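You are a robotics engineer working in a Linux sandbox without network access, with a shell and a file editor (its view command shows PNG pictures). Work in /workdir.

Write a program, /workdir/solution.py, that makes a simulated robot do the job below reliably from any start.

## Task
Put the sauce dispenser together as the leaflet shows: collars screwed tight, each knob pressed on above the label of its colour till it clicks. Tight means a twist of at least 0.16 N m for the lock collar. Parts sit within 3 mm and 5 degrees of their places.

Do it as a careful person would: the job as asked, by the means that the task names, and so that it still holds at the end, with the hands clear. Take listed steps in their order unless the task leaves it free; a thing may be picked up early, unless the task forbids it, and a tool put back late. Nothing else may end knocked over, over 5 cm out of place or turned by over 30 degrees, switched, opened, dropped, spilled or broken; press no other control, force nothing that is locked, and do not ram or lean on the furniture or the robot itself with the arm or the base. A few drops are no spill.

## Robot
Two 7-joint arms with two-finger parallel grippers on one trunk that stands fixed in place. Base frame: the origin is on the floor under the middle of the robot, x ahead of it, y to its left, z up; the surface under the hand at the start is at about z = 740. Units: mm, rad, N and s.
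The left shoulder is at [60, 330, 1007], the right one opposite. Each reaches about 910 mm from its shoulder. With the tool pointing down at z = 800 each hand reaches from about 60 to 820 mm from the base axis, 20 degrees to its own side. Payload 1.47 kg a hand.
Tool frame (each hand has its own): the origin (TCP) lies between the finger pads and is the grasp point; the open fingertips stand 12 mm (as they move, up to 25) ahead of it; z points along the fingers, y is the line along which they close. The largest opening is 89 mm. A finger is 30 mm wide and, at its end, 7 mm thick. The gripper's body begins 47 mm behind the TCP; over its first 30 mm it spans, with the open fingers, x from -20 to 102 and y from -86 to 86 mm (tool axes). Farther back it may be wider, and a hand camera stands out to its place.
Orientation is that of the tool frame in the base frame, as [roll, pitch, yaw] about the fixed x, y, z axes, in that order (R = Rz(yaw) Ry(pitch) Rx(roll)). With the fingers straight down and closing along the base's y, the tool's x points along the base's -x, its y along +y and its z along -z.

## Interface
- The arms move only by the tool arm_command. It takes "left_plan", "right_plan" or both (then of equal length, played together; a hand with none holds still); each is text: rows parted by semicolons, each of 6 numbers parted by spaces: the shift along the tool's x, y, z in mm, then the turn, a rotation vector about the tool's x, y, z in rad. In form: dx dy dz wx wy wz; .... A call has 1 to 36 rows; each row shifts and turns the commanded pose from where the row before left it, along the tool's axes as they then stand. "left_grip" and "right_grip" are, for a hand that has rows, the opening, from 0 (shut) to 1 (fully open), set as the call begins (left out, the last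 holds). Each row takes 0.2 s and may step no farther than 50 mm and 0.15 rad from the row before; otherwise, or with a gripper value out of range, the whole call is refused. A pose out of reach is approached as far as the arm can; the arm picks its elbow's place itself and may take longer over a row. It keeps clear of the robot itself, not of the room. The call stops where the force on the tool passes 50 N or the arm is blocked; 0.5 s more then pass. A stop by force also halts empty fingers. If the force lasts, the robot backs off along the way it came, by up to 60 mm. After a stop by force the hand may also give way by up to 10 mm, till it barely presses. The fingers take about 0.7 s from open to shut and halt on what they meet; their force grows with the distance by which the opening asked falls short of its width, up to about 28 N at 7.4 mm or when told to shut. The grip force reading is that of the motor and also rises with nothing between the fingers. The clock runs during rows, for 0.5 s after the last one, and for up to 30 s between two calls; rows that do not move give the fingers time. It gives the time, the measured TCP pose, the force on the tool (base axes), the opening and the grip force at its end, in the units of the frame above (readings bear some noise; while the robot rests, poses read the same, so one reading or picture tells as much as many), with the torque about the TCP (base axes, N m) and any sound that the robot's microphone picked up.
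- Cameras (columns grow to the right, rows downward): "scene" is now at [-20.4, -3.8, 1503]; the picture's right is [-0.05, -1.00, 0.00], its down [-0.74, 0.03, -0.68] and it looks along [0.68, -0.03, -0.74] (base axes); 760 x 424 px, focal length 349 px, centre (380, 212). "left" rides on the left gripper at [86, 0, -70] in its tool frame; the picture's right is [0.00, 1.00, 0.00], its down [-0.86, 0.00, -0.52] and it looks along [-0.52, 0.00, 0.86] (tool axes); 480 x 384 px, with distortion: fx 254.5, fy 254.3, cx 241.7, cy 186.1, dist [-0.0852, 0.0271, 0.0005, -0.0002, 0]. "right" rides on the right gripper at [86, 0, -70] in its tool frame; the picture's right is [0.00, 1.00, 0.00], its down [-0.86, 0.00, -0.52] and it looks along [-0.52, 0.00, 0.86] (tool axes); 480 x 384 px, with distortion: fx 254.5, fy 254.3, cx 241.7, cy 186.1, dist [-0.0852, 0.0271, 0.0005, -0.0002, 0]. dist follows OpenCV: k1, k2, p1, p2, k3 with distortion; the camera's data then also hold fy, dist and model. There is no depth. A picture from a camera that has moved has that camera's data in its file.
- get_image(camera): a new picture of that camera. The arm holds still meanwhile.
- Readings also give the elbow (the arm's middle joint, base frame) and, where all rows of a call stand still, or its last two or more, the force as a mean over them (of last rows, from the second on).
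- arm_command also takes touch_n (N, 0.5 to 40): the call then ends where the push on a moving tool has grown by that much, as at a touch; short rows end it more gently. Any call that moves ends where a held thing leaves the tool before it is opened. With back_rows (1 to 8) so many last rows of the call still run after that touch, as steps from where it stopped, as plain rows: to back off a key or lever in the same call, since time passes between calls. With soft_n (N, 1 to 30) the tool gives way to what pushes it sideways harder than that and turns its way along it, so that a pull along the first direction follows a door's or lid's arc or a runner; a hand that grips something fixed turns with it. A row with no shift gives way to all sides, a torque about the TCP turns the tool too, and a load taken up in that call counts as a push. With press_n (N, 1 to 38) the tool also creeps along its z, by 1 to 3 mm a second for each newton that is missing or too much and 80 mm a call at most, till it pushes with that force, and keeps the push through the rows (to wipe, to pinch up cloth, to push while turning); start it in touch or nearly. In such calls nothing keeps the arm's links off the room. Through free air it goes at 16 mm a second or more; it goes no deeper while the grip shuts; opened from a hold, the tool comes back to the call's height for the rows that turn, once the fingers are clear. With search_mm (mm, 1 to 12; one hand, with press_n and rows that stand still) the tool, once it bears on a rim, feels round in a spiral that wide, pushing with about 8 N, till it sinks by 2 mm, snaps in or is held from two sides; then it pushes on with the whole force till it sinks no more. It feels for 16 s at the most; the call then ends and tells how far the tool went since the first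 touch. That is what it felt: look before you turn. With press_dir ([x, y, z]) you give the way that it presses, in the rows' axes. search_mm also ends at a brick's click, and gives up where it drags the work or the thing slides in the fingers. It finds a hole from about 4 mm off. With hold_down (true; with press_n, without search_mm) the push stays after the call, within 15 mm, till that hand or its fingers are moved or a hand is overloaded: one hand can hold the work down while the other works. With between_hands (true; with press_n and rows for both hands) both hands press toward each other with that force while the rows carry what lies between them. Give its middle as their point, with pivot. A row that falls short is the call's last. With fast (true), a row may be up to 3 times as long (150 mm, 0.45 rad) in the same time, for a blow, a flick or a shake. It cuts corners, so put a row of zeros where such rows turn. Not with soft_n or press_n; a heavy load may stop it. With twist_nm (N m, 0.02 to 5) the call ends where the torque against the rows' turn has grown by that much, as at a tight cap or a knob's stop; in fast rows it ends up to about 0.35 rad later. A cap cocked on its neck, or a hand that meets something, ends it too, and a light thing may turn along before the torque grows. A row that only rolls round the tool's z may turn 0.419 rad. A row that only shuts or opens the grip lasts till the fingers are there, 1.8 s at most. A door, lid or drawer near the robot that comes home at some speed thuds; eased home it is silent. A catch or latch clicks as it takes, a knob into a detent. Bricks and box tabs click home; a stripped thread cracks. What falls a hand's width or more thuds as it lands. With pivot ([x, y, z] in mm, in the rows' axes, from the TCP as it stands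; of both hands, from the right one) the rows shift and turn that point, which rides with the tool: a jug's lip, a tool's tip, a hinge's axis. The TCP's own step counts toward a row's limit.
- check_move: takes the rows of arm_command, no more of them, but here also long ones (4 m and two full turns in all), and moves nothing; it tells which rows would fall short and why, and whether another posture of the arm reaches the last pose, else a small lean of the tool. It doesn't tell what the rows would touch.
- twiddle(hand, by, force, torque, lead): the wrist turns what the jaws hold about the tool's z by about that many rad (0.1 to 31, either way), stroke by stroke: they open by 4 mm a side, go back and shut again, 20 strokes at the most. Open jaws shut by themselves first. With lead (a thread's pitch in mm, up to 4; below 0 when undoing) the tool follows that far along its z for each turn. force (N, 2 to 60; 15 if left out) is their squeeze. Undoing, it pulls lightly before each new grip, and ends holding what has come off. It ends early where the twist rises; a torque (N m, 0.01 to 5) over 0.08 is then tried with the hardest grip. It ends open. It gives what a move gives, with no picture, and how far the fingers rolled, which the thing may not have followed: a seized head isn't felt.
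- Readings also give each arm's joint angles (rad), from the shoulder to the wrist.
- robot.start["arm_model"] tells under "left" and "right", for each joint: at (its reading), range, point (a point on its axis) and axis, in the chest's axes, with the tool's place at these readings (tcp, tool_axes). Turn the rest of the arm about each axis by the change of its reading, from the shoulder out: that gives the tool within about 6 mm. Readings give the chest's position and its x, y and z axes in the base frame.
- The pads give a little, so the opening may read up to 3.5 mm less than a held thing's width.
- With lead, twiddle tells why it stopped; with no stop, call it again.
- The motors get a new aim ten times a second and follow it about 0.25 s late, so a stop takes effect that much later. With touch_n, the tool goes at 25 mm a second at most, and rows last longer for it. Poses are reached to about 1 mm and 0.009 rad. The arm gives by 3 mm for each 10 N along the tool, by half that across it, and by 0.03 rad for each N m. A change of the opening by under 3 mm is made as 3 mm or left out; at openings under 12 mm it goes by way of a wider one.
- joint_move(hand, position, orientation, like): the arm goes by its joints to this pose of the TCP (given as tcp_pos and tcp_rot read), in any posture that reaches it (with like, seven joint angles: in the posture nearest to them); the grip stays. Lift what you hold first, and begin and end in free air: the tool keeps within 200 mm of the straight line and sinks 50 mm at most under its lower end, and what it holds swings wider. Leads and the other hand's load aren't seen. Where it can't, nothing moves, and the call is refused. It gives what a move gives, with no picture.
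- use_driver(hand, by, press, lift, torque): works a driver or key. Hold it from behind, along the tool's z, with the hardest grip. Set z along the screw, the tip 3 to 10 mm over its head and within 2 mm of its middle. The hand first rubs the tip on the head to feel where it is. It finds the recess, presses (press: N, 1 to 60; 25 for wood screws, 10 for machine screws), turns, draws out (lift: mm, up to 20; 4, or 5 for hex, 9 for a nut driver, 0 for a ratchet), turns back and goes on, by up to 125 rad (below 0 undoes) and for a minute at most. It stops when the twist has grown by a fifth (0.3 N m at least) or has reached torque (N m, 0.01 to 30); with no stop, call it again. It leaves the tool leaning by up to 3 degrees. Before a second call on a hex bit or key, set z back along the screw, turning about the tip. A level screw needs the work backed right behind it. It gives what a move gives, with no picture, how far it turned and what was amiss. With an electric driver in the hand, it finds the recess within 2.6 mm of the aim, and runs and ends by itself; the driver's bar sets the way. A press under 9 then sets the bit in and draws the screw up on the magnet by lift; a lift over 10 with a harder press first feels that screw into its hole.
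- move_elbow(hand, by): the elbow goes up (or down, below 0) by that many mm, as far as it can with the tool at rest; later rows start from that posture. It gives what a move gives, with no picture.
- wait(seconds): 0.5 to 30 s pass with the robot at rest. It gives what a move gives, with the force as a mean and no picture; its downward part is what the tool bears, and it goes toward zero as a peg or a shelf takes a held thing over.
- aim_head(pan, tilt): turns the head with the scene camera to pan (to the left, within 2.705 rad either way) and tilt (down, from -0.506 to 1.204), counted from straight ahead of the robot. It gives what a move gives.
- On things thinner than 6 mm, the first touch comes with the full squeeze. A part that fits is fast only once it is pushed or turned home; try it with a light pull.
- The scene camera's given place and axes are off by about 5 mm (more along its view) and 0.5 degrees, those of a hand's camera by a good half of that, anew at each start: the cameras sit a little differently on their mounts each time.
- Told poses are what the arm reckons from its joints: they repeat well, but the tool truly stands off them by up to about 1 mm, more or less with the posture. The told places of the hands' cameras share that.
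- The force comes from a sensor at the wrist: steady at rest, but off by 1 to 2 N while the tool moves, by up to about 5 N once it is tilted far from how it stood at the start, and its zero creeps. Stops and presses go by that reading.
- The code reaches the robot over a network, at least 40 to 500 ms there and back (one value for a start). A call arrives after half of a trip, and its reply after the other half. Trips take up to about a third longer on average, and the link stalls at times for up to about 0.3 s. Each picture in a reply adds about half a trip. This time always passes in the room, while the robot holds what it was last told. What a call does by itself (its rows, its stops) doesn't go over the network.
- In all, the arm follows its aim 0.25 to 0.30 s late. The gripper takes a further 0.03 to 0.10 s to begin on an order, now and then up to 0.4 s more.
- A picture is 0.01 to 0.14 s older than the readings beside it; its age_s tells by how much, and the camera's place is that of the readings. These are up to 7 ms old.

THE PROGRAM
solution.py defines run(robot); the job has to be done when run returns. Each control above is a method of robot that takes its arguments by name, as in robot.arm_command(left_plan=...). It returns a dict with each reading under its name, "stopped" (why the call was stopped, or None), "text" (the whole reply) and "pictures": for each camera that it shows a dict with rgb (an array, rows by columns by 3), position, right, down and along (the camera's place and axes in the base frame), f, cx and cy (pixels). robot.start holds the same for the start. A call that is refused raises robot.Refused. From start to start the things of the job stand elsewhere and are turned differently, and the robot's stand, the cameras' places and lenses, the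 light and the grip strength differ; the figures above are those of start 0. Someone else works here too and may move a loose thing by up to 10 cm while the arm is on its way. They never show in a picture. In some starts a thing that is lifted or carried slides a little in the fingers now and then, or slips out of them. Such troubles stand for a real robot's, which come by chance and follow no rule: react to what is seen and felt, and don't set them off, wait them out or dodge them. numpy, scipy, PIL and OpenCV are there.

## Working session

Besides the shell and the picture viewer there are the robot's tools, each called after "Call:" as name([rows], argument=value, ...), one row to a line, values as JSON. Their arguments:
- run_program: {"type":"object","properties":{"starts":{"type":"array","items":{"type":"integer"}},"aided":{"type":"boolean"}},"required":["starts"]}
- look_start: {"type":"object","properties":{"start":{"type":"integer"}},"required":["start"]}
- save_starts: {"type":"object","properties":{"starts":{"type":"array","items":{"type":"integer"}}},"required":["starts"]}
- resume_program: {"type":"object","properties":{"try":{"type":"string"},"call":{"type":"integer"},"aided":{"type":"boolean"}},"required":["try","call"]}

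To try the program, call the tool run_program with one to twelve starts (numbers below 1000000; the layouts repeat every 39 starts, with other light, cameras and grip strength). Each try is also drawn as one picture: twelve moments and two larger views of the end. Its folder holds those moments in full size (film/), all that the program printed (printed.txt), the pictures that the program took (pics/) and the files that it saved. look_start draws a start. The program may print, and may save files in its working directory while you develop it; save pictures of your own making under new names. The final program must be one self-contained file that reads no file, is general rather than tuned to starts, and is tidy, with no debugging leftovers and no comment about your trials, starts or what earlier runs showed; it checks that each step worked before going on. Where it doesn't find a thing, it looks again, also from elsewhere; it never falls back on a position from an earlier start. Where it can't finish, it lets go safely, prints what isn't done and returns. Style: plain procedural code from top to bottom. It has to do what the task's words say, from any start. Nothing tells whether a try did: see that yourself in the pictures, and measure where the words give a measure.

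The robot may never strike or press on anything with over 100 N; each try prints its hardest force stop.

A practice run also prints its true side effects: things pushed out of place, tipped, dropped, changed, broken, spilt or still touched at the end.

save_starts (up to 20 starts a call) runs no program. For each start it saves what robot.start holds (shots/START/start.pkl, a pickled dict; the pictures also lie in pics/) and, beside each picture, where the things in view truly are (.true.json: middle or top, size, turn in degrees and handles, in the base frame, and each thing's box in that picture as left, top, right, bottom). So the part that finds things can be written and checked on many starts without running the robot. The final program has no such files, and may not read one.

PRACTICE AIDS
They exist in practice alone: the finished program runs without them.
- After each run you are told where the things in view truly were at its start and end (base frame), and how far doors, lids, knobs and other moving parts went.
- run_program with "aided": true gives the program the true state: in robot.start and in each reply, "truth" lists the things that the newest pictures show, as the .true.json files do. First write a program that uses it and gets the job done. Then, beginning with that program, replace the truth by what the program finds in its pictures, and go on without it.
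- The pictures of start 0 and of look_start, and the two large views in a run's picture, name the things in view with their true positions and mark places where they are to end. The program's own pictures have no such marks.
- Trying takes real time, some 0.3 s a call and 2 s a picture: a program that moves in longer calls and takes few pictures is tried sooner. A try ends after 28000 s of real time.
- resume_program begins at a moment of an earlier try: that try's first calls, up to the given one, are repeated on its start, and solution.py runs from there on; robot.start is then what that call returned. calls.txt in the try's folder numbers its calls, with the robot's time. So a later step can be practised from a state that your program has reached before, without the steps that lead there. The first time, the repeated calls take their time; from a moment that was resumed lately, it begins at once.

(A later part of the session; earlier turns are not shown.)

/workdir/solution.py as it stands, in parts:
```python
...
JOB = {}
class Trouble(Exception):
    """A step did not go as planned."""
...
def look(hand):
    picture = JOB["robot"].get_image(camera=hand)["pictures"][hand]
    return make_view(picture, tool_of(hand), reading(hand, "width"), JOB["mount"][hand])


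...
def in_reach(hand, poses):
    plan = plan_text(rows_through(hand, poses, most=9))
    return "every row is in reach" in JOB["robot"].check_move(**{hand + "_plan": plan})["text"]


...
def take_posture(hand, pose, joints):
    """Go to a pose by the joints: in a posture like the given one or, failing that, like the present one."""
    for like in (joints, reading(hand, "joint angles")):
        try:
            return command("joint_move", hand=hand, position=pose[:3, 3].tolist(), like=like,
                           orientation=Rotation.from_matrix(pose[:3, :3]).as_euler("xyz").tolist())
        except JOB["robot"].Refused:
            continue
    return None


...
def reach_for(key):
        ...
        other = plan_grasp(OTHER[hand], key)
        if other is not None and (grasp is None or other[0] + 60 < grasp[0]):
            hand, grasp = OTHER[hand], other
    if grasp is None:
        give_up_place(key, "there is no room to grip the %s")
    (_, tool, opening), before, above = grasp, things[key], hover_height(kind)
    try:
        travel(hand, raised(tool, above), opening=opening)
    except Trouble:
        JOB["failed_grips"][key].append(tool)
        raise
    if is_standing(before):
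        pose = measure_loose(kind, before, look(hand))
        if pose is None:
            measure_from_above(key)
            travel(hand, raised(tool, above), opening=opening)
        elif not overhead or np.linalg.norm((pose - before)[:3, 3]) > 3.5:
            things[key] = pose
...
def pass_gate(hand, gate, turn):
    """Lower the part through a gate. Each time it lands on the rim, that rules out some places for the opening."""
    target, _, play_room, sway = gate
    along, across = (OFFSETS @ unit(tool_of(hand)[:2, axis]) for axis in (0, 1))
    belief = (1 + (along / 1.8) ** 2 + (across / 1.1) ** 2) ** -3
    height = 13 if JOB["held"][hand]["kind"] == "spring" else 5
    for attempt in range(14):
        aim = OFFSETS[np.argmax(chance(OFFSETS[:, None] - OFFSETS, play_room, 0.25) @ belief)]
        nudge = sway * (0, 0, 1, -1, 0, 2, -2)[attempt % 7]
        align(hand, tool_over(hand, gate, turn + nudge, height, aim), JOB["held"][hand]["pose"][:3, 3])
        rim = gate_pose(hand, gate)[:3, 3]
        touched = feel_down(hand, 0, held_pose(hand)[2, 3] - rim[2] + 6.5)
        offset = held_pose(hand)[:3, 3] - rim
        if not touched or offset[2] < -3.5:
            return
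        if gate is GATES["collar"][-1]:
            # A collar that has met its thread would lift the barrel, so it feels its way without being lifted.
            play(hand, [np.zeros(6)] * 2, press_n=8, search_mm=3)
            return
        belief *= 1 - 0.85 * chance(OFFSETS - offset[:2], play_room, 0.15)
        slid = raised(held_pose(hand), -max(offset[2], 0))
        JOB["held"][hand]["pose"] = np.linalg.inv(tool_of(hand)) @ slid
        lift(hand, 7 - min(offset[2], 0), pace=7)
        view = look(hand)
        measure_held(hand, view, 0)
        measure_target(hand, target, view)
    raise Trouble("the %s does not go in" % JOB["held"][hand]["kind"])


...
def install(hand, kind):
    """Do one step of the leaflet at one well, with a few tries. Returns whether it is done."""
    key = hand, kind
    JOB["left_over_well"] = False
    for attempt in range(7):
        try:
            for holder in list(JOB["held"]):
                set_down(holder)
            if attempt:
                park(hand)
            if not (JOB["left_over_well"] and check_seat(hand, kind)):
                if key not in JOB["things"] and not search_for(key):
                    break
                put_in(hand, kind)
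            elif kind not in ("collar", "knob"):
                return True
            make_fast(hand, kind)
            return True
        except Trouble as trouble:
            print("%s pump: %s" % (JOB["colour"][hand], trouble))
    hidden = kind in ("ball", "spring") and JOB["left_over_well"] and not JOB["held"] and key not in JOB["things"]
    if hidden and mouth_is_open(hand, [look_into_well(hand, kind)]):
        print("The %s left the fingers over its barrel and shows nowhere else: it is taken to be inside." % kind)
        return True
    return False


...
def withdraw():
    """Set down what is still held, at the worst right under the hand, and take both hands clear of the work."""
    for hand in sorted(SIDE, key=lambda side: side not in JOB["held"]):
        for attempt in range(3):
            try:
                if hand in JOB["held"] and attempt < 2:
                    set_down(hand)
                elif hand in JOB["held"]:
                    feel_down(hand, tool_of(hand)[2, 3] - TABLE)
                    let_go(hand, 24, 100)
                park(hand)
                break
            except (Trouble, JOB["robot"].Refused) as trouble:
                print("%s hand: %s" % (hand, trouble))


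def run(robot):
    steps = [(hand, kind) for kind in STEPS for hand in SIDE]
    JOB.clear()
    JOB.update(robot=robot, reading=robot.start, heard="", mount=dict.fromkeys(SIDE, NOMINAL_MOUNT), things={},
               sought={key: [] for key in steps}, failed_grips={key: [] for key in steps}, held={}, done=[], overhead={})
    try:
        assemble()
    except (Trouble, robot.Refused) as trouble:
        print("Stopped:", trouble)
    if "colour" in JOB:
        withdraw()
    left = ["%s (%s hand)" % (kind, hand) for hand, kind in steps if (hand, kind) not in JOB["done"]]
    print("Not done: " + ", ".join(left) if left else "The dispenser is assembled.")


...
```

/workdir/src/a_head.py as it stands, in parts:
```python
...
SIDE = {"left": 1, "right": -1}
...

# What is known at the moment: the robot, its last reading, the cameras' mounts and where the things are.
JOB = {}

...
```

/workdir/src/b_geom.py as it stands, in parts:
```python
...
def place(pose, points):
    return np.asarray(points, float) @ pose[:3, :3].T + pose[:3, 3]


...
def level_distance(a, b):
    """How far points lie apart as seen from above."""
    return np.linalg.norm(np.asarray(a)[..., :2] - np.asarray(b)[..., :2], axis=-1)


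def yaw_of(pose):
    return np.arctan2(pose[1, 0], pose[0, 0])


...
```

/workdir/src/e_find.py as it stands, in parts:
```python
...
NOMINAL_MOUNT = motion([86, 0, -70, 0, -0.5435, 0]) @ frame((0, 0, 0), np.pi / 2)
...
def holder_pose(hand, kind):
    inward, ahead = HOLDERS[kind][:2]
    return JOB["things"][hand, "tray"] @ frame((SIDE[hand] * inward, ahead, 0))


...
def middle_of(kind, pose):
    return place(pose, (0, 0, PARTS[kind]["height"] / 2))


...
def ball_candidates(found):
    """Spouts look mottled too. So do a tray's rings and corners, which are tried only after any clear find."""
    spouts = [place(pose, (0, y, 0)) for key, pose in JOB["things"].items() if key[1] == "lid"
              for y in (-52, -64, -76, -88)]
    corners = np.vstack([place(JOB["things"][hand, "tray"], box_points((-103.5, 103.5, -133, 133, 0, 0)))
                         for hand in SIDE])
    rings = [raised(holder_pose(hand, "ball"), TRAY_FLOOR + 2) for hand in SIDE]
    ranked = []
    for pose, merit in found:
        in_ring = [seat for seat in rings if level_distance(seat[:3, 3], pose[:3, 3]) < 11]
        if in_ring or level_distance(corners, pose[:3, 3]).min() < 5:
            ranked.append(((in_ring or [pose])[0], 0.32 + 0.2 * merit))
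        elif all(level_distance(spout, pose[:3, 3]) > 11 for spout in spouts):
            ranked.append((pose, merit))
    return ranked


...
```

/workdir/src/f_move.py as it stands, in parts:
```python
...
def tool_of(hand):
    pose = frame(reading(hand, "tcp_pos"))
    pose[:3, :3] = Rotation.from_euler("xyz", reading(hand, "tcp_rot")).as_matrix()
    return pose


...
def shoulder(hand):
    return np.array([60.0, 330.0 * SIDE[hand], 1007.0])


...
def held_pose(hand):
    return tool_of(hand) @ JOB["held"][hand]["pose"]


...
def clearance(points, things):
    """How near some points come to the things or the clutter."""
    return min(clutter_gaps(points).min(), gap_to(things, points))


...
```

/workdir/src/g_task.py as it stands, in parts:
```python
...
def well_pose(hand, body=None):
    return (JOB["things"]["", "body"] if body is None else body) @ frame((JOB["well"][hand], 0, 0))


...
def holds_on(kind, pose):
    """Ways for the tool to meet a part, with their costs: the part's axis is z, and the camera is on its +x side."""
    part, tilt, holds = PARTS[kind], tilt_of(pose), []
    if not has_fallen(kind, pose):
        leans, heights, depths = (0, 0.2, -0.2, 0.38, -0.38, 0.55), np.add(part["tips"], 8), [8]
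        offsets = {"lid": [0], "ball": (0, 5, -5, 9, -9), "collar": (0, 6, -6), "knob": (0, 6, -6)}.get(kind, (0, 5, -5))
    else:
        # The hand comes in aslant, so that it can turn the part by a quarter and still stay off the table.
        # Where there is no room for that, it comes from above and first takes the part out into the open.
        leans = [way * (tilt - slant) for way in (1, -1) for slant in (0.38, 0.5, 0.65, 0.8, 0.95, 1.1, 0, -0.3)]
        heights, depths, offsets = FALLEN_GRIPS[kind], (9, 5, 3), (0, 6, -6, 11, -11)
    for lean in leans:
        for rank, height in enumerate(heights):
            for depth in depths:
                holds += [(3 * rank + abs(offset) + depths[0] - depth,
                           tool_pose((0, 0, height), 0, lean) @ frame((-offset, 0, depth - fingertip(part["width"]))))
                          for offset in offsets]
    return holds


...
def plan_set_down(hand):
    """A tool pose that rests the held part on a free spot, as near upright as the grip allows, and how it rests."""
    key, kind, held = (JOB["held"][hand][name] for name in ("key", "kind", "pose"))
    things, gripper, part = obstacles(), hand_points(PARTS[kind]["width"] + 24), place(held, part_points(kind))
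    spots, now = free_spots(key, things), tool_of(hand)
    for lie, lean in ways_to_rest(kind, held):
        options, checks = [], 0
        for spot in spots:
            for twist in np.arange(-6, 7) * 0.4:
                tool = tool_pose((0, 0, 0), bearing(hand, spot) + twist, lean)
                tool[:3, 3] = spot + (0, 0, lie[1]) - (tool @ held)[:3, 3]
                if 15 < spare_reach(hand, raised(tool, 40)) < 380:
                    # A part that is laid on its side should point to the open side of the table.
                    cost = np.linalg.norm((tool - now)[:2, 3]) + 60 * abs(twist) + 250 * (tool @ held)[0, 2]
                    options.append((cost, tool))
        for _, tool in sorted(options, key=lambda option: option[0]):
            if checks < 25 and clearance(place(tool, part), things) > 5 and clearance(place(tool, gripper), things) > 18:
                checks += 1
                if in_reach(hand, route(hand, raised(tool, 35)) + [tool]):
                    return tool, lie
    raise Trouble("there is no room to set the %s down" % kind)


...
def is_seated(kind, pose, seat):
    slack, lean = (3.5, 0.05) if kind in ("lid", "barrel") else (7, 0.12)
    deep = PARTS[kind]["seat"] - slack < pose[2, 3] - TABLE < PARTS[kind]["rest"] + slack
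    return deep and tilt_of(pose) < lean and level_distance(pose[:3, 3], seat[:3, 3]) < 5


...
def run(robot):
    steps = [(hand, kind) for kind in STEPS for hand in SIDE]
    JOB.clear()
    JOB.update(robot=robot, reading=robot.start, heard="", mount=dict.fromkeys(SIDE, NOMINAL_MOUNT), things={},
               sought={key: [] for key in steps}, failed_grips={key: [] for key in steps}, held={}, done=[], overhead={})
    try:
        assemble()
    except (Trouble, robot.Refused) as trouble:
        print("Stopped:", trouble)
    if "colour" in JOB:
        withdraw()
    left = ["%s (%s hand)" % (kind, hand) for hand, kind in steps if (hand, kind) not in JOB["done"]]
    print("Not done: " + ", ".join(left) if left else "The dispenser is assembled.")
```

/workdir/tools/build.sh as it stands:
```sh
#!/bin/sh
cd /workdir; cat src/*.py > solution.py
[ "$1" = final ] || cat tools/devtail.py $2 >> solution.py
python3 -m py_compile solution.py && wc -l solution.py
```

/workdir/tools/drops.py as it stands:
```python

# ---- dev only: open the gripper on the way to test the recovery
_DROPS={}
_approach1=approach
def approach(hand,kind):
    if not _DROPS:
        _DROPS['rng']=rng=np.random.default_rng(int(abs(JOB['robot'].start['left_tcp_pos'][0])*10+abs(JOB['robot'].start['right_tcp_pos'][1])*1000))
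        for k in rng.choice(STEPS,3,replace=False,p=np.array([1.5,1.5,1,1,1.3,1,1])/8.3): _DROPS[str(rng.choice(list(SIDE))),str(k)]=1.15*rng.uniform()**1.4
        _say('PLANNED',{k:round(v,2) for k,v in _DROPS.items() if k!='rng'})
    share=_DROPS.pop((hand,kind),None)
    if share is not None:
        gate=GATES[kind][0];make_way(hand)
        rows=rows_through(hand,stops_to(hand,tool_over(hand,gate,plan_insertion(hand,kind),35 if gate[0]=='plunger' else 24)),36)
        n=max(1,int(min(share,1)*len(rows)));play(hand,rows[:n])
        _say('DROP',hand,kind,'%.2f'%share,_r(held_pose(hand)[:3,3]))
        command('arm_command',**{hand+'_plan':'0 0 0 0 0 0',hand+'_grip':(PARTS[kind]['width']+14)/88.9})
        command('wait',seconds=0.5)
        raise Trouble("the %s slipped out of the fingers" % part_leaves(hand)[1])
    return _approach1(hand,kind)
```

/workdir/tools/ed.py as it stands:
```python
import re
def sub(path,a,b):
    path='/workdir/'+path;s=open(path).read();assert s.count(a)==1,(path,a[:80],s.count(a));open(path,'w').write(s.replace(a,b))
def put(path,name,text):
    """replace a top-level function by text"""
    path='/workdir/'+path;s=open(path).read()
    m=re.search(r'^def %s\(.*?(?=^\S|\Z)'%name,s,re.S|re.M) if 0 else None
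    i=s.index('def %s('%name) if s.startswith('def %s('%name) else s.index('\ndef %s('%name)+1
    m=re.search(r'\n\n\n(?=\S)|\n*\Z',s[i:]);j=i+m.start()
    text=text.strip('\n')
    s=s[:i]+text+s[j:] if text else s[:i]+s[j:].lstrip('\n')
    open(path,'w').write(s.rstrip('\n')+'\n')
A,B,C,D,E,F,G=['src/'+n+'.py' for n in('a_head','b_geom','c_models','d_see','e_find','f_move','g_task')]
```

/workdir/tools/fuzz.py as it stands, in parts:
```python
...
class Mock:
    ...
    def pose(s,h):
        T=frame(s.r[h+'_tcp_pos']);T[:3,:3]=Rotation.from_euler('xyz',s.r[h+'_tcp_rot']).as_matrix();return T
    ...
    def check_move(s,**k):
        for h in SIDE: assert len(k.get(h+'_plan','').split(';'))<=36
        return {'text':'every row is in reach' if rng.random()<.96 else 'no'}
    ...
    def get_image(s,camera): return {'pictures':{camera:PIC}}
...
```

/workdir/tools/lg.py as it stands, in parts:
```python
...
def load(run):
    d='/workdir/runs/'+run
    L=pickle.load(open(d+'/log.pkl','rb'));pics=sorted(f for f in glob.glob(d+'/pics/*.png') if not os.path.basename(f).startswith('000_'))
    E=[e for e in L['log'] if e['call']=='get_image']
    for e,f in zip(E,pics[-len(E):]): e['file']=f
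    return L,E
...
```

```bash
cd /workdir; grep -n "lid\|body\|feel" runs/028_start115/log.txt | sed -n 1,62p | cut -c1-140
```

```text
2:  45.8 #25   body q 0.83 err [-0.7, 0.5, -1.1] yaw -0.1 tilt 0.0/0
4:  53.7 #28   feel free z 822.9 F [-0.1, 0.4, 0.1] T [-0.07, -0.03, -0.01] w 34.0
5:  67.8 #36   body q 0.85 err [-0.8, 0.8, -1.7] yaw -0.3 tilt 0.0/0
6:  75.3 #41   body q 0.88 err [1.2, 0.3, -1.0] yaw -0.6 tilt 0.0/0
7:  75.3 #42 GRASP left ('left', 'lid') [715.14, 212.16, 793.32, -0.01, 0.0, -0.0] tw 0.17 open 29 cost 0
8:  80.2 #45   loose lid q 0.83 [774.2, 211.2, 775.6] err [1.2, -0.6, -1.4] yaw 0.2 tilt 0.0/0
9:  85.1 #47   feel free z 794.3 F [-0.3, -0.1, -0.2] T [0.02, -0.06, 0.0] w 28.9
11:  87.9 #49 TROUBLE in ('pick_up',) the lid slipped out of the fingers
12: 130.9 #74   loose lid q 0.86 [767.4, 211.5, 775.3] err [0.4, -0.2, -1.7] yaw -0.2 tilt 0.0/0
13: 130.9 #74   inspect ('left', 'lid') [767.9, 211.6, 774.7] True
14: 130.9 #74 SEARCHED ('left', 'lid') True [767.4, 211.5, 775.3] err [0.4, -0.2, -1.7] yaw -0.2 tilt 0.0/0
15: 159.9 #77   body q 0.87 err [1.2, 0.1, -1.2] yaw -0.5 tilt 0.0/0
16: 159.9 #78 GRASP left ('left', 'lid') [708.94, 212.71, 793.7, -0.02, -0.0, 0.0] tw 0.16 open 29 cost 0
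17: 164.8 #81   loose lid q 0.83 [768.1, 211.2, 775.4] err [1.1, -0.5, -1.6] yaw -0.2 tilt 0.0/0
18: 169.1 #83   feel free z 794.5 F [0.1, 0.2, 0.4] T [-0.02, 0.01, 0.0] w 28.9
20: 172.8 #85 TROUBLE in ('pick_up',) the lid slipped out of the fingers
21: 240.7 #110   loose lid q 0.43 [783.4, 212.8, 775.6] err [21.4, -1.1, -1.4] yaw 0.2 tilt 0.0/0
22: 240.7 #110   inspect ('left', 'lid') [762.6, 213.0, 774.6] True
23: 240.7 #110 SEARCHED ('left', 'lid') True [783.4, 212.8, 775.6] err [21.4, -1.1, -1.4] yaw 0.2 tilt 0.0/0
24: 268.5 #113   body q 0.88 err [1.0, 0.4, -1.3] yaw -0.6 tilt 0.0/0
25: 268.5 #114 GRASP left ('left', 'lid') [724.89, 213.57, 793.99, -0.01, 0.0, -0.0] tw 0.16 open 29 cost 0
26: 273.4 #117   loose lid q 0.39 [781.4, 212.7, 775.4] err [19.4, -1.1, -1.6] yaw -0.1 tilt 0.0/0
27: 278.2 #119   feel free z 793.8 F [0.1, -0.3, 0.5] T [0.03, 0.02, -0.01] w 29.3
28: 287.5 #124   held lid q 0.13 err [-3.2, 16.5, -1.5] yaw -0.6 tilt 0.4/0
29: 289.9 #127   held lid q 0.16 err [-3.9, 17.4, -1.7] yaw -0.6 tilt 0.7/0
30: 289.9 #127   seated body q 0.89 [606.0, -77.6, 738.7] err [1.0, 0.4, -1.3] yaw -0.6 tilt 0.0/0
31: 294.6 #129   feel touched foot [547.4, -88.3, 826.5] F [0.2, -0.7, -1.3] T [0.02, 0.02, -0.02] w 12.0
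32: 295.6 #131   held lid q 0.13 err [-3.9, 16.9, -1.2] yaw -0.7 tilt 0.1/0
33: 295.6 #131   seated body q 0.87 [606.0, -77.7, 739.0] err [1.0, 0.3, -1.0] yaw -0.7 tilt 0.0/0
34: 300.3 #134   feel touched foot [547.0, -89.3, 826.3] F [0.0, -0.2, -1.2] T [-0.04, -0.02, -0.01] w 12.0
35: 301.4 #136   held lid q 0.14 err [-3.7, 17.2, -1.6] yaw -0.5 tilt 0.0/0
36: 301.4 #136   seated body q 0.89 [606.0, -77.6, 738.7] err [1.0, 0.4, -1.3] yaw -0.6 tilt 0.0/0
37: 307.6 #141   feel touched foot [546.4, -87.8, 826.3] F [-0.1, -0.3, -1.3] T [0.0, -0.02, 0.0] w 12.0
38: 308.7 #143   held lid q 0.13 err [-3.3, 16.9, -1.2] yaw -0.1 tilt 0.1/1
39: 308.7 #143   seated body q 0.88 [606.0, -77.7, 738.9] err [1.0, 0.3, -1.1] yaw -0.7 tilt 0.0/0
40: 312.3 #145   feel touched foot [547.4, -87.3, 826.8] F [-0.2, -0.7, -1.1] T [0.04, -0.01, -0.01] w 12.0
41: 313.3 #147   held lid q 0.14 err [-2.6, 14.7, -1.8] yaw -0.0 tilt 0.2/0
42: 313.3 #147   seated body q 0.87 [606.0, -77.7, 739.0] err [1.0, 0.3, -1.0] yaw -0.7 tilt 0.0/0
43: 317.2 #149   feel touched foot [547.8, -91.0, 826.2] F [-0.1, -0.3, -1.0] T [-0.02, 0.0, 0.0] w 12.0
44: 318.2 #151   held lid q 0.16 err [-3.4, 16.0, -1.3] yaw -0.7 tilt 0.2/1
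45: 318.2 #151   seated body q 0.89 [606.0, -77.7, 738.9] err [1.0, 0.3, -1.1] yaw -0.6 tilt 0.0/0
46: 324.4 #156   feel touched foot [547.0, -90.4, 826.3] F [-0.1, -0.4, -1.3] T [0.01, -0.03, -0.01] w 12.0
47: 325.6 #158   held lid q 0.14 err [-2.8, 14.7, -2.5] yaw -0.3 tilt 0.4/1
48: 325.6 #158   seated body q 0.87 [605.9, -77.7, 739.0] err [0.9, 0.3, -1.0] yaw -0.7 tilt 0.0/0
49: 331.9 #163   feel touched foot [546.1, -87.2, 826.2] F [-0.2, 0.1, -1.5] T [-0.06, -0.04, -0.01] w 12.0
50: 332.9 #165   held lid q 0.14 err [-2.9, 14.2, -1.6] yaw -0.1 tilt 0.4/0
51: 332.9 #165   seated body q 0.89 [606.0, -77.6, 738.8] err [1.0, 0.4, -1.2] yaw -0.6 tilt 0.0/0
52: 338.4 #169   feel touched foot [547.2, -89.6, 825.9] F [-0.6, 0.2, 0.8] T [0.0, -0.07, 0.01] w 12.0
53: 339.5 #171   held lid q 0.15 err [-2.6, 14.7, -1.1] yaw -0.6 tilt 0.0/0
54: 339.5 #171   seated body q 0.89 [606.0, -77.7, 738.8] err [1.0, 0.3, -1.2] yaw -0.6 tilt 0.0/0
55: 345.7 #176   feel touched foot [547.4, -86.2, 826.2] F [0.1, -0.3, -1.4] T [-0.02, 0.01, -0.02] w 12.0
56: 346.8 #178   held lid q 0.14 err [-2.9, 13.5, -1.2] yaw -0.5 tilt 0.0/1
57: 346.8 #178   seated body q 0.88 [606.0, -77.7, 738.9] err [1.0, 0.3, -1.1] yaw -0.6 tilt 0.0/0
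58: 351.1 #181   feel touched foot [544.4, -89.2, 826.8] F [0.0, 0.0, -1.1] T [-0.02, 0.02, 0.0] w 12.0
59: 352.2 #183   held lid q 0.13 err [-3.2, 13.6, -1.7] yaw -0.5 tilt 0.2/0
60: 352.2 #183   seated body q 0.89 [606.0, -77.6, 738.8] err [1.0, 0.4, -1.2] yaw -0.6 tilt 0.0/0
61: 357.5 #187   feel touched foot [549.1, -89.3, 826.6] F [-0.1, -0.1, -1.3] T [-0.01, -0.02, 0.01] w 12.0
62: 358.5 #189   held lid q 0.16 err [-2.6, 13.9, -1.4] yaw -0.5 tilt 0.5/1
63: 358.5 #189   seated body q 0.88 [606.0, -77.7, 739.0] err [1.0, 0.3, -1.0] yaw -0.7 tilt 0.0/0
64: 363.1 #192   feel touched foot [546.2, -86.8, 826.2] F [-0.3, 0.0, -1.3] T [-0.06, -0.04, -0.02] w 12.0
65: 364.2 #194   held lid q 0.14 err [-2.3, 13.8, -1.6] yaw 0.0 tilt 0.1/0
66: 364.2 #194   seated body q 0.88 [606.0, -77.7, 739.0] err [1.0, 0.3, -1.0] yaw -0.7 tilt 0.0/0
```

```bash
cd /workdir; cat > /tmp/t5.py <<'E'
import glob,re,numpy as np
rows=[]
for d in sorted(glob.glob('/workdir/runs/02[5-9]_start*')):
    T=open(d+'/log.txt').read().split('\n');last=None
    for i,l in enumerate(T):
        if 'seated body' in l and 'held lid' in T[i-1] and 'feel' in (T[i+1] if i+1<len(T) else '') and 'feel' not in T[i-2]:
            try:
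                a=re.search(r'err \[(.*?)\] yaw (\S+) tilt (\S+)/',T[i-1]);b=re.search(r'err \[(.*?)\] yaw (\S+)',l)
                ea=np.array(eval(a[1]));eb=np.array(eval(b[1]))
            except Exception: continue
            rows.append((d.split('/')[-1],'touched' in T[i+1],*(ea-eb).round(1),round(float(a[2])-float(b[2]),1),float(a[3])))
R=np.array([r[1:] for r in rows],float);print(len(R),R[:,0].mean());print('free',R[R[:,0]==0].mean(0).round(2),R[R[:,0]==0].std(0).round(2));print('touch',R[R[:,0]==1].mean(0).round(2),R[R[:,0]==1].std(0).round(2))
for r in rows:
    if r[1]: print(*r)
E
python3 /tmp/t5.py
```

```text
116 0.2672413793103448
free [ 0.    0.26 -0.16  0.71  0.13  0.28] [0.   0.74 0.95 0.88 0.42 0.42]
touch [ 1.   -0.9   0.57  0.93  0.06  0.47] [0.   1.3  3.79 0.84 0.29 1.09]
025_start11 True 1.0 -0.3 0.7 0.1 0.2
025_start15 True -1.3 -0.3 -0.5 -0.2 0.4
025_start24 True 0.0 -1.3 0.6 0.6 0.1
025_start7 True -1.0 -0.9 1.7 0.0 0.4
026_start59 True 1.7 -0.9 2.4 -0.6 0.2
026_start60 True -0.3 -1.8 1.2 -0.2 0.2
026_start60 True -1.4 -2.0 2.1 -0.5 6.4
026_start62 True 1.4 -1.2 0.7 -0.2 0.1
026_start69 True -1.5 -0.8 1.3 -0.1 0.1
027_start68 True -2.2 1.9 1.1 0.4 0.3
027_start71 True -0.9 1.1 0.7 0.3 0.4
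027_start72 True -1.2 -2.0 0.7 -0.2 0.1
027_start74 True -1.2 0.3 -0.4 0.7 0.3
027_start74 True 0.4 -1.6 1.8 0.1 0.4
027_start75 True -0.8 -1.7 1.0 0.0 0.3
028_start101 True 0.3 -0.8 0.5 0.2 0.1
028_start107 True -0.9 1.9 0.9 0.0 0.3
028_start114 True -0.5 -1.8 1.1 -0.3 0.2
028_start115 True -4.9 17.0 -0.4 0.0 0.7
028_start115 True -3.3 10.7 0.7 -0.2 0.5
028_start116 True -1.5 1.3 0.4 0.1 0.2
028_start87 True 0.4 -0.7 2.0 0.2 0.3
028_start90 True -1.4 1.5 1.5 0.2 0.4
028_start92 True -0.6 -1.5 1.5 0.2 0.2
028_start97 True -1.7 -0.7 1.7 0.0 0.1
029_start117 True -0.7 2.3 -1.1 0.5 0.2
029_start120 True -2.2 -0.4 0.6 0.4 0.5
029_start121 True 0.4 -0.9 0.1 0.2 0.3
029_start122 True -0.8 1.1 2.5 0.2 0.3
029_start124 True -1.8 -1.0 0.3 0.0 0.2
029_start125 True -1.4 1.2 1.4 -0.1 0.3
```

```bash
cd /workdir; cat > /tmp/t6.py <<'E'
import glob,re,pickle,numpy as np
n=0
for d in sorted(glob.glob('/workdir/runs/0[23]*_start*')):
    try: T=open(d+'/log.txt').read().split('\n')
    except Exception: continue
    if int(d.split('/')[-1][:3])<25: continue
    n+=1;L=None
    for i,l in enumerate(T):
        if 'slipped' in l and not any('DROP' in x for x in T[max(0,i-3):i]):
            L=L or pickle.load(open(d+'/log.pkl','rb'))
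            k=int(re.search(r'#(\d+)',l)[1]);e=L['log'][k-1];h='left' if 'left_plan' in e['args'] else 'right'
            nxt=[x for x in T[i:] if 'SEARCHED' in x or 'check_seat' in x or 'DONE' in x or 'FAILED' in x][:1]
            b=[x for x in L['log'][:k] if x['call']=='get_image' and ('','body') in x['things']][-1]['things']['','body']
            m=re.search(r'True \[(.*?)\]',nxt[0]);gap=''
            if m:
                p=(np.linalg.inv(b)@np.r_[eval(m[1]),1])[:2];gap='gap %.0f'%np.linalg.norm(np.maximum(abs(p)-(120,70),0))
            print(d.split('/')[-1],re.search(r"\('(\w+)",l)[1],l.split('the ')[1].split()[0],np.round(e['reply'][h+'_tcp_pos']),gap,re.sub(r'.*(SEARCHED|check_seat)','',nxt[0])[-40:].split('tilt')[-1])
print(n)
E
python3 /tmp/t6.py
```

```text
025_start1 approach lid [624. 272. 941.] gap 184  0.0/0
025_start1 approach plunger [636. 153. 974.] gap 102  103.8/103
025_start1 approach knob [ 515. -168.  978.] gap 44  180.0/180
025_start11 approach lid [667. 268. 944.] gap 180  0.0/0
025_start11 pick_up barrel [ 641. -196.  893.] gap 46  0.0/0
025_start11 pick_up barrel [ 641. -195.  894.] gap 48  0.0/0
025_start15 pick_up plunger [ 649. -252.  867.] gap 128  0.0/0
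025_start24 approach spring [580. 193. 935.] gap 41  0.0/0
025_start3 pick_up plunger [ 643. -273.  866.] gap 130  94.9/95
027_start55 pick_up spring [559.  71. 812.] gap 122  90.0/90
027_start55 pick_up knob [ 511. -448.  812.] gap 275  0.0/0
027_start72 pick_up barrel [758. 207. 894.] gap 73  0.0/0
027_start74 approach knob [543.  43. 979.] gap 115  154.5/153
028_start114 pick_up barrel [ 756. -166.  893.] gap 128  0.0/0
028_start115 pick_up lid [715. 212. 830.] gap 206  0.0/0
028_start115 pick_up lid [709. 214. 830.] gap 213  0.0/0
028_start80 approach plunger [ 630. -258.  975.] gap 64  0.0/0
029_start117 pick_up ball [615. 196. 788.] gap 0  0.0/0
029_start126 pick_up barrel [ 674. -154.  894.] gap 68  0.0/0
029_start127 pick_up ball [565.  94. 794.] gap 262  0.0/151
029_start128 approach lid [640. 196. 990.] gap 164  0.0/0
030_start200 pick_up lid [ 667. -378.  830.] gap 158 ht', 'lid') True [729.3, -352.3, 776.0] 
030_start201 pick_up barrel [756. 206. 895.] gap 152 ', 'barrel') True [759.6, 204.5, 799.5] 
030_start204 approach barrel [580. -54. 977.] gap 59 , 'barrel') True [611.9, -158.2, 769.3] 
030_start206 pick_up barrel [ 642. -195.  894.] gap 46 , 'barrel') True [642.7, -194.8, 800.3] 
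030_start206 pick_up plunger [684. 155. 868.] gap 63 , 'plunger') True [684.7, 154.7, 791.8] 
030_start207 approach spring [705. 181. 930.] gap 119 ', 'spring') True [701.3, 168.1, 756.3] 
030_start208 pass_gate plunger [ 617. -113.  960.]   right plunger False
030_start209 pick_up barrel [709. 154. 893.] gap 161 ', 'barrel') True [710.3, 155.4, 798.3] 
70
```

```bash
cd /workdir; cat > /tmp/e.py <<'E'
exec(open('tools/ed.py').read())
put(F,'command','''
def ask(name, **arguments):
    try:
        return getattr(JOB["robot"], name)(**arguments)
    except JOB["robot"].Refused as refusal:
        raise Trouble("the robot refused a call: %s" % refusal) from None


def command(name, **arguments):
    """Make a call that moves the robot, and keep its readings and what was heard."""
    JOB["reading"] = ask(name, **arguments)
    JOB["heard"] += str(JOB["reading"].get("heard") or "")
    return JOB["reading"]
''')
sub(F,'JOB["robot"].get_image(camera=hand)','ask("get_image", camera=hand)')
sub(F,'JOB["robot"].check_move(**{hand + "_plan": plan})','ask("check_move", **{hand + "_plan": plan})')
sub(F,'''        except JOB["robot"].Refused:
            continue''','''        except Trouble:
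            continue''')
sub(G,'except (Trouble, JOB["robot"].Refused) as trouble:','except Trouble as trouble:')
sub(G,'except (Trouble, robot.Refused) as trouble:','except Trouble as trouble:')
sub(G,'''(across / 1.1) ** 2) ** -3''','''(across / (1.8 if target == "body" else 1.1)) ** 2) ** -3''')
E
python3 /tmp/e.py; tools/build.sh final; awk 'length>120 {print FILENAME": "FNR": "length}' src/*.py; python3 -m pyflakes solution.py 2>&1 | head; python3 - <<'E'
import re,ast
s=open('/workdir/solution.py').read();t=ast.parse(s)
for n in t.body:
    names=[n.name] if isinstance(n,(ast.FunctionDef,ast.ClassDef)) else [x.id for x in getattr(n,'targets',[]) if isinstance(x,ast.Name)]
    for k in names:
        if len(re.findall(r'\b%s\b'%k,s))<2: print('unused',k)
print([ (n.name,n.end_lineno-n.lineno) for n in t.body if isinstance(n,ast.FunctionDef) and n.end_lineno-n.lineno>27])
E
grep -n "\[:2, 3\]\|)\[:2\])" src/*.py | cut -c1-170; cat tools/fuzz.py | head -70
```

```text
2045 solution.py
src/g_task.py: 253: 121
src/g_task.py: 445: 121
src/g_task.py: 881: 121
python3.13: No module named pyflakes
unused run
[('fit', 32), ('plan_grasp', 38), ('reach_for', 28)]
src/e_find.py:218:        return (np.abs(place(np.linalg.inv(JOB["things"][key]), point)[:2]) < size).all()
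src/e_find.py:234:            if np.linalg.norm(point[:2] - holder_pose(hand, kind)[:2, 3]) < HOLDERS[kind][2] + 3:
src/e_find.py:364:    misses = sum(np.linalg.norm((middle_of(key[1], pose) - spot)[:2]) < 10 for spot in JOB["sought"][key])
src/f_move.py:119:    JOB["left_over_well"] = np.linalg.norm((held_pose(hand) - well_pose(key[0]))[:2, 3]) < 20
src/f_move.py:247:        near = near_to(things, start[:2, 3] + share * change[:2], 260)
src/g_task.py:82:        found = [at for at, merit in found if merit > 0.175 and np.linalg.norm((at - pose)[:2, 3]) < 8]
src/g_task.py:95:    found = [match for match in found if np.linalg.norm((middle_of(kind, match[0]) - spot)[:2]) < 25]
src/g_task.py:162:        moved = np.linalg.norm((pose - body)[:2, 3])
src/g_task.py:174:    return max(np.linalg.norm((place(well_pose(hand, body), spot) - shoulder(hand))[:2]) - limit
src/g_task.py:297:    things = [(solids, at) for solids, at in things if kind != "ball" or np.linalg.norm((at - pose)[:2, 3]) > 4]
src/g_task.py:442:                    cost = np.linalg.norm((tool - now)[:2, 3]) + 60 * abs(twist) + 250 * (tool @ held)[0, 2]
src/g_task.py:533:    if hand in JOB["held"] and np.linalg.norm((pose - start)[:2, 3]) < 1.5:
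src/g_task.py:651:    if np.linalg.norm((tool_of(hand) - goal)[:2, 3]) > 25:
src/g_task.py:660:    axis[:2] += np.clip(well_pose(hand)[:2, 3] - axis[:2], -1.2, 1.2)
src/g_task.py:770:    things[key] = pose = seat = frame((*pose[:2, 3], TABLE + PARTS[kind]["seat"]), yaw_of(pose))
"""random robot and random perception: only Python errors matter"""
import sys,io,contextlib,traceback,time,collections
exec(open('/workdir/tools/lg.py').read())
L,E=load('018_start9');V0={h:[view_of(L,e) for e in E[:12] if e['hand']==h] for h in SIDE};TH=dict(E[14]['things']);CL=find_clutter(V0['left']+V0['right'])
PIC=dict(E[0]['pic'],rgb=V0['left'][0]['rgb']);START=[e for e in L['log'] if 'left_tcp_pos' in e['reply']][7]['reply']
exec(compile(open('/workdir/solution.py').read(),'solution.py','exec'))
class Mock:
    class Refused(Exception): pass
    def __init__(s): s.start=dict(START);s.r=dict(START);s.n=0
    def pose(s,h):
        T=frame(s.r[h+'_tcp_pos']);T[:3,:3]=Rotation.from_euler('xyz',s.r[h+'_tcp_rot']).as_matrix();return T
    def arm_command(s,**k):
        s.r=dict(s.r,stopped=None,heard='snap' if 'press_n' in k and rng.random()<.7 else '');s.n+=1
        for h in SIDE:
            if h+'_plan' not in k: continue
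            rows=np.array([list(map(float,x.split())) for x in k[h+'_plan'].split(';')]);assert 1<=len(rows)<=36 and np.isfinite(rows).all()
            for r in rows: assert np.linalg.norm(r[:3])<=50 and (np.linalg.norm(r[3:])<=.15 or (abs(r[3:5]).max()==0 and abs(r[5])<=.419)),r
            fr=sys._getframe();names=[]
            while fr: names.append(fr.f_code.co_name);fr=fr.f_back
            if 'touch_n' in k and rng.random()<(.04 if 'pick_up' in names or 'slide_body' in names else .3 if 'pass_gate' in names else .93): s.r['stopped']='touch';rows=rows[:max(1,len(rows)-rng.integers(3,8))]
            if 'twist_nm' in k and rng.random()<(.9 if JOB['turned']>8 else .1): s.r['stopped']='twist'
            s.r[h+'_torque']=[0,0,rng.uniform(.1,.3)]
            T=s.pose(h)
            for r in rows: T=T@motion(r)
            s.r[h+'_tcp_pos']=T[:3,3].tolist();s.r[h+'_tcp_rot']=Rotation.from_matrix(T[:3,:3]).as_euler('xyz').tolist()
            if h+'_grip' in k:
                w=k[h+'_grip']*88.9
                if w==0 and rng.random()<.95: w=6 if 'slide_body' in names else 43.5 if 'screw_collar' in names else PARTS[KEY[0][1]]['width'] if 'pick_up' in names else 0
                s.r[h+'_width']=w
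            if h in JOB['held'] and rng.random()<.02: s.r[h+'_width']=0
        return s.r
    def wait(s,**k): return s.r
    def check_move(s,**k):
        for h in SIDE: assert len(k.get(h+'_plan','').split(';'))<=36
        return {'text':'every row is in reach' if rng.random()<.96 else 'no'}
    def joint_move(s,hand,position,orientation,like):
        if rng.random()<.2: raise s.Refused('no')
        s.r=dict(s.r,**{hand+'_tcp_pos':position,hand+'_tcp_rot':orientation});return s.r
    def get_image(s,camera): return {'pictures':{camera:PIC}}
KEY=[None];_pu=pick_up
def pick_up(key): KEY[0]=key;return _pu(key)
def fit(shape,start,views,spread,span=6,others=(),pivot=None):
    outline(shape,start,views[0],others);return start@motion(np.array(spread)*rng.normal(size=6)*.3),(.7 if rng.random()<.9 else .1)
def calibrate(v): return NOMINAL_MOUNT,.9
def find_everything(v): JOB['things'].update(TH);JOB['clutter']=CL;JOB['colour']={'left':'red','right':'yellow'};return True
def read_labels(v,b): return frame((rng.choice([0,0,80]),0,0))@b,{'red':-60,'yellow':60},rng.uniform(.15,.9)
def find_flat(*a): return JOB['things']['','body'],rng.uniform(.2,.8)
def bore_contrast(h,k,v): return (2 if v is not JOB['overhead'][h] and rng.random()<.85 else 1)
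def patch_responses(kind,views,area,poses,level,colour=None):
    R=np.zeros((1,40,40),np.float32);R[0,20,20]=rng.random()<.9;return R
def candidates(key,views,area,fallen=False):
    k=key[1];lies=[UPRIGHT]+[l[k] for l in(ON_SIDE,UPSIDE_DOWN) if k in l]
    c=(rng.uniform(400,480),rng.uniform(-300,300),0) if area==AREA else ((area[0]+area[1])/2,(area[2]+area[3])/2,0)
    return [(frame(c)@resting(k,lies[rng.integers(len(lies))],TABLE,rng.uniform(-3,3)),.6)]*int(rng.random()<.9)
errs=collections.Counter();t0=time.time();seed=int(sys.argv[1])
while time.time()-t0<float(sys.argv[2]):
    rng=np.random.default_rng(seed);seed+=1;o=io.StringIO();m=Mock()
    try:
        with contextlib.redirect_stdout(o): (_run0 if '_run0' in globals() else run)(m)
        print(seed-1,len(JOB['done']),m.n,len(o.getvalue().splitlines()),[l for l in o.getvalue().splitlines() if 'Stopped' in l],flush=True)
    except Exception: print(seed-1,''.join(traceback.format_exc().splitlines(True)[-7:]),flush=True)
```

```bash
cd /workdir; cat > /tmp/e.py <<'E'
exec(open('tools/ed.py').read())
sub(B,'''def yaw_of(pose):''','''def apart(a, b):
    """How far two poses lie apart as seen from above."""
    return level_distance(a[:3, 3], b[:3, 3])


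def yaw_of(pose):''')
sub(E,'np.linalg.norm(point[:2] - holder_pose(hand, kind)[:2, 3])','level_distance(point, holder_pose(hand, kind)[:3, 3])')
sub(E,'np.linalg.norm((middle_of(key[1], pose) - spot)[:2])','level_distance(middle_of(key[1], pose), spot)')
sub(E,'level_distance(seat[:3, 3], pose[:3, 3]) < 11','apart(seat, pose) < 11')
sub(F,'np.linalg.norm((held_pose(hand) - well_pose(key[0]))[:2, 3])','apart(held_pose(hand), well_pose(key[0]))')
sub(G,'np.linalg.norm((at - pose)[:2, 3]) < 8','apart(at, pose) < 8')
sub(G,'np.linalg.norm((middle_of(kind, match[0]) - spot)[:2])','level_distance(middle_of(kind, match[0]), spot)')
sub(G,'np.linalg.norm((pose - body)[:2, 3])','apart(pose, body)')
sub(G,'np.linalg.norm((place(well_pose(hand, body), spot) - shoulder(hand))[:2])','level_distance(place(well_pose(hand, body), spot), shoulder(hand))')
sub(G,'np.linalg.norm((at - pose)[:2, 3]) > 4','apart(at, pose) > 4')
sub(G,'np.linalg.norm((tool - now)[:2, 3])','apart(tool, now)')
sub(G,'np.linalg.norm((pose - start)[:2, 3])','apart(pose, start)')
sub(G,'np.linalg.norm((tool_of(hand) - goal)[:2, 3])','apart(tool_of(hand), goal)')
sub(G,'level_distance(pose[:3, 3], seat[:3, 3]) < 5','apart(pose, seat) < 5')
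sub(G,'''        offsets = {"lid": [0], "ball": (0, 5, -5, 9, -9), "collar": (0, 6, -6), "knob": (0, 6, -6)}.get(kind, (0, 5, -5))
''','''        aside = 6 if kind in ("collar", "knob") else 5
        offsets = {"lid": [0], "ball": (0, 5, -5, 9, -9)}.get(kind, (0, aside, -aside))
''')
sub(G,'''            if checks < 25 and clearance(place(tool, part), things) > 5 and clearance(place(tool, gripper), things) > 18:
                checks += 1
''','''            if checks == 25:
                break
            if clearance(place(tool, part), things) > 5 and clearance(place(tool, gripper), things) > 18:
                checks += 1
''')
sub(G,'''    JOB.update(robot=robot, reading=robot.start, heard="", mount=dict.fromkeys(SIDE, NOMINAL_MOUNT), things={},
               sought={key: [] for key in steps}, failed_grips={key: [] for key in steps}, held={}, done=[], overhead={})
''','''    JOB.update(robot=robot, reading=robot.start, heard="", mount=dict.fromkeys(SIDE, NOMINAL_MOUNT),
               things={}, held={}, done=[], overhead={},
               sought={key: [] for key in steps}, failed_grips={key: [] for key in steps})
''')
sub(A,'''# What is known at the moment: the robot, its last reading, the cameras' mounts and where the things are.
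''','''# What is known at the moment. A thing's key is (hand, kind), with "" as the hand of the dispenser's body.
#   robot, reading, heard: the robot, its last reply and the sounds of the present step
#   mount, colour, well: for each hand, its camera's place, its pump's colour and its well's x on the body
#   things, held, clutter: the poses of what rests, of what each hand holds, and a map of what is not part of the job
#   done, turned, left_over_well: the finished steps, the collar's turn, and whether a part was let go over its well
#   overhead, sought, failed_grips: the last view into each well, and the places and grips that did not work for a part
''')
E
python3 /tmp/e.py; tools/build.sh final; awk 'length>120 {print FILENAME": "FNR": "length}' src/*.py; (python3 tools/fuzz.py 11 200 2>&1 | tail -8 &) ; python3 tools/fuzz.py 21 200 2>&1 | tail -8; sleep 30
```

```text
2059 solution.py
21 10 380 13 ['Stopped: the collar of the yellow pump could not be fitted']
22 14 706 18 []
23 10 359 13 ['Stopped: the collar of the yellow pump could not be fitted']
24 10 349 15 ['Stopped: the collar of the yellow pump could not be fitted']
25 10 395 13 ['Stopped: the collar of the yellow pump could not be fitted']
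```

```bash
cd /workdir; sed -i 's/(.7 if rng.random()<.9 else .1)$/(.7 if rng.random()<(.15 if any(shape is u for u in UNDERSIDES.values()) else .9) else .1)/' tools/fuzz.py; (python3 tools/fuzz.py 31 200 > /tmp/f1.txt 2>&1 &) ; python3 tools/fuzz.py 41 200 2>&1 | tail -8; sleep 60; cat /tmp/f1.txt
```

```text
41 14 341 7 []
42 14 580 20 []
43 14 403 7 []
44 14 324 7 []
45 14 366 7 []
46 14 340 7 []
47 14 392 10 []
48 14 556 15 []
31 14 497 10 []
32 14 296 5 []
33 14 536 11 []
34 14 412 12 []
35 14 346 8 []
36 14 502 14 []
```

```bash
cd /workdir; cp solution.py /tmp/final_candidate.py; tools/build.sh dev tools/drops.py
```

```text
2162 solution.py
```

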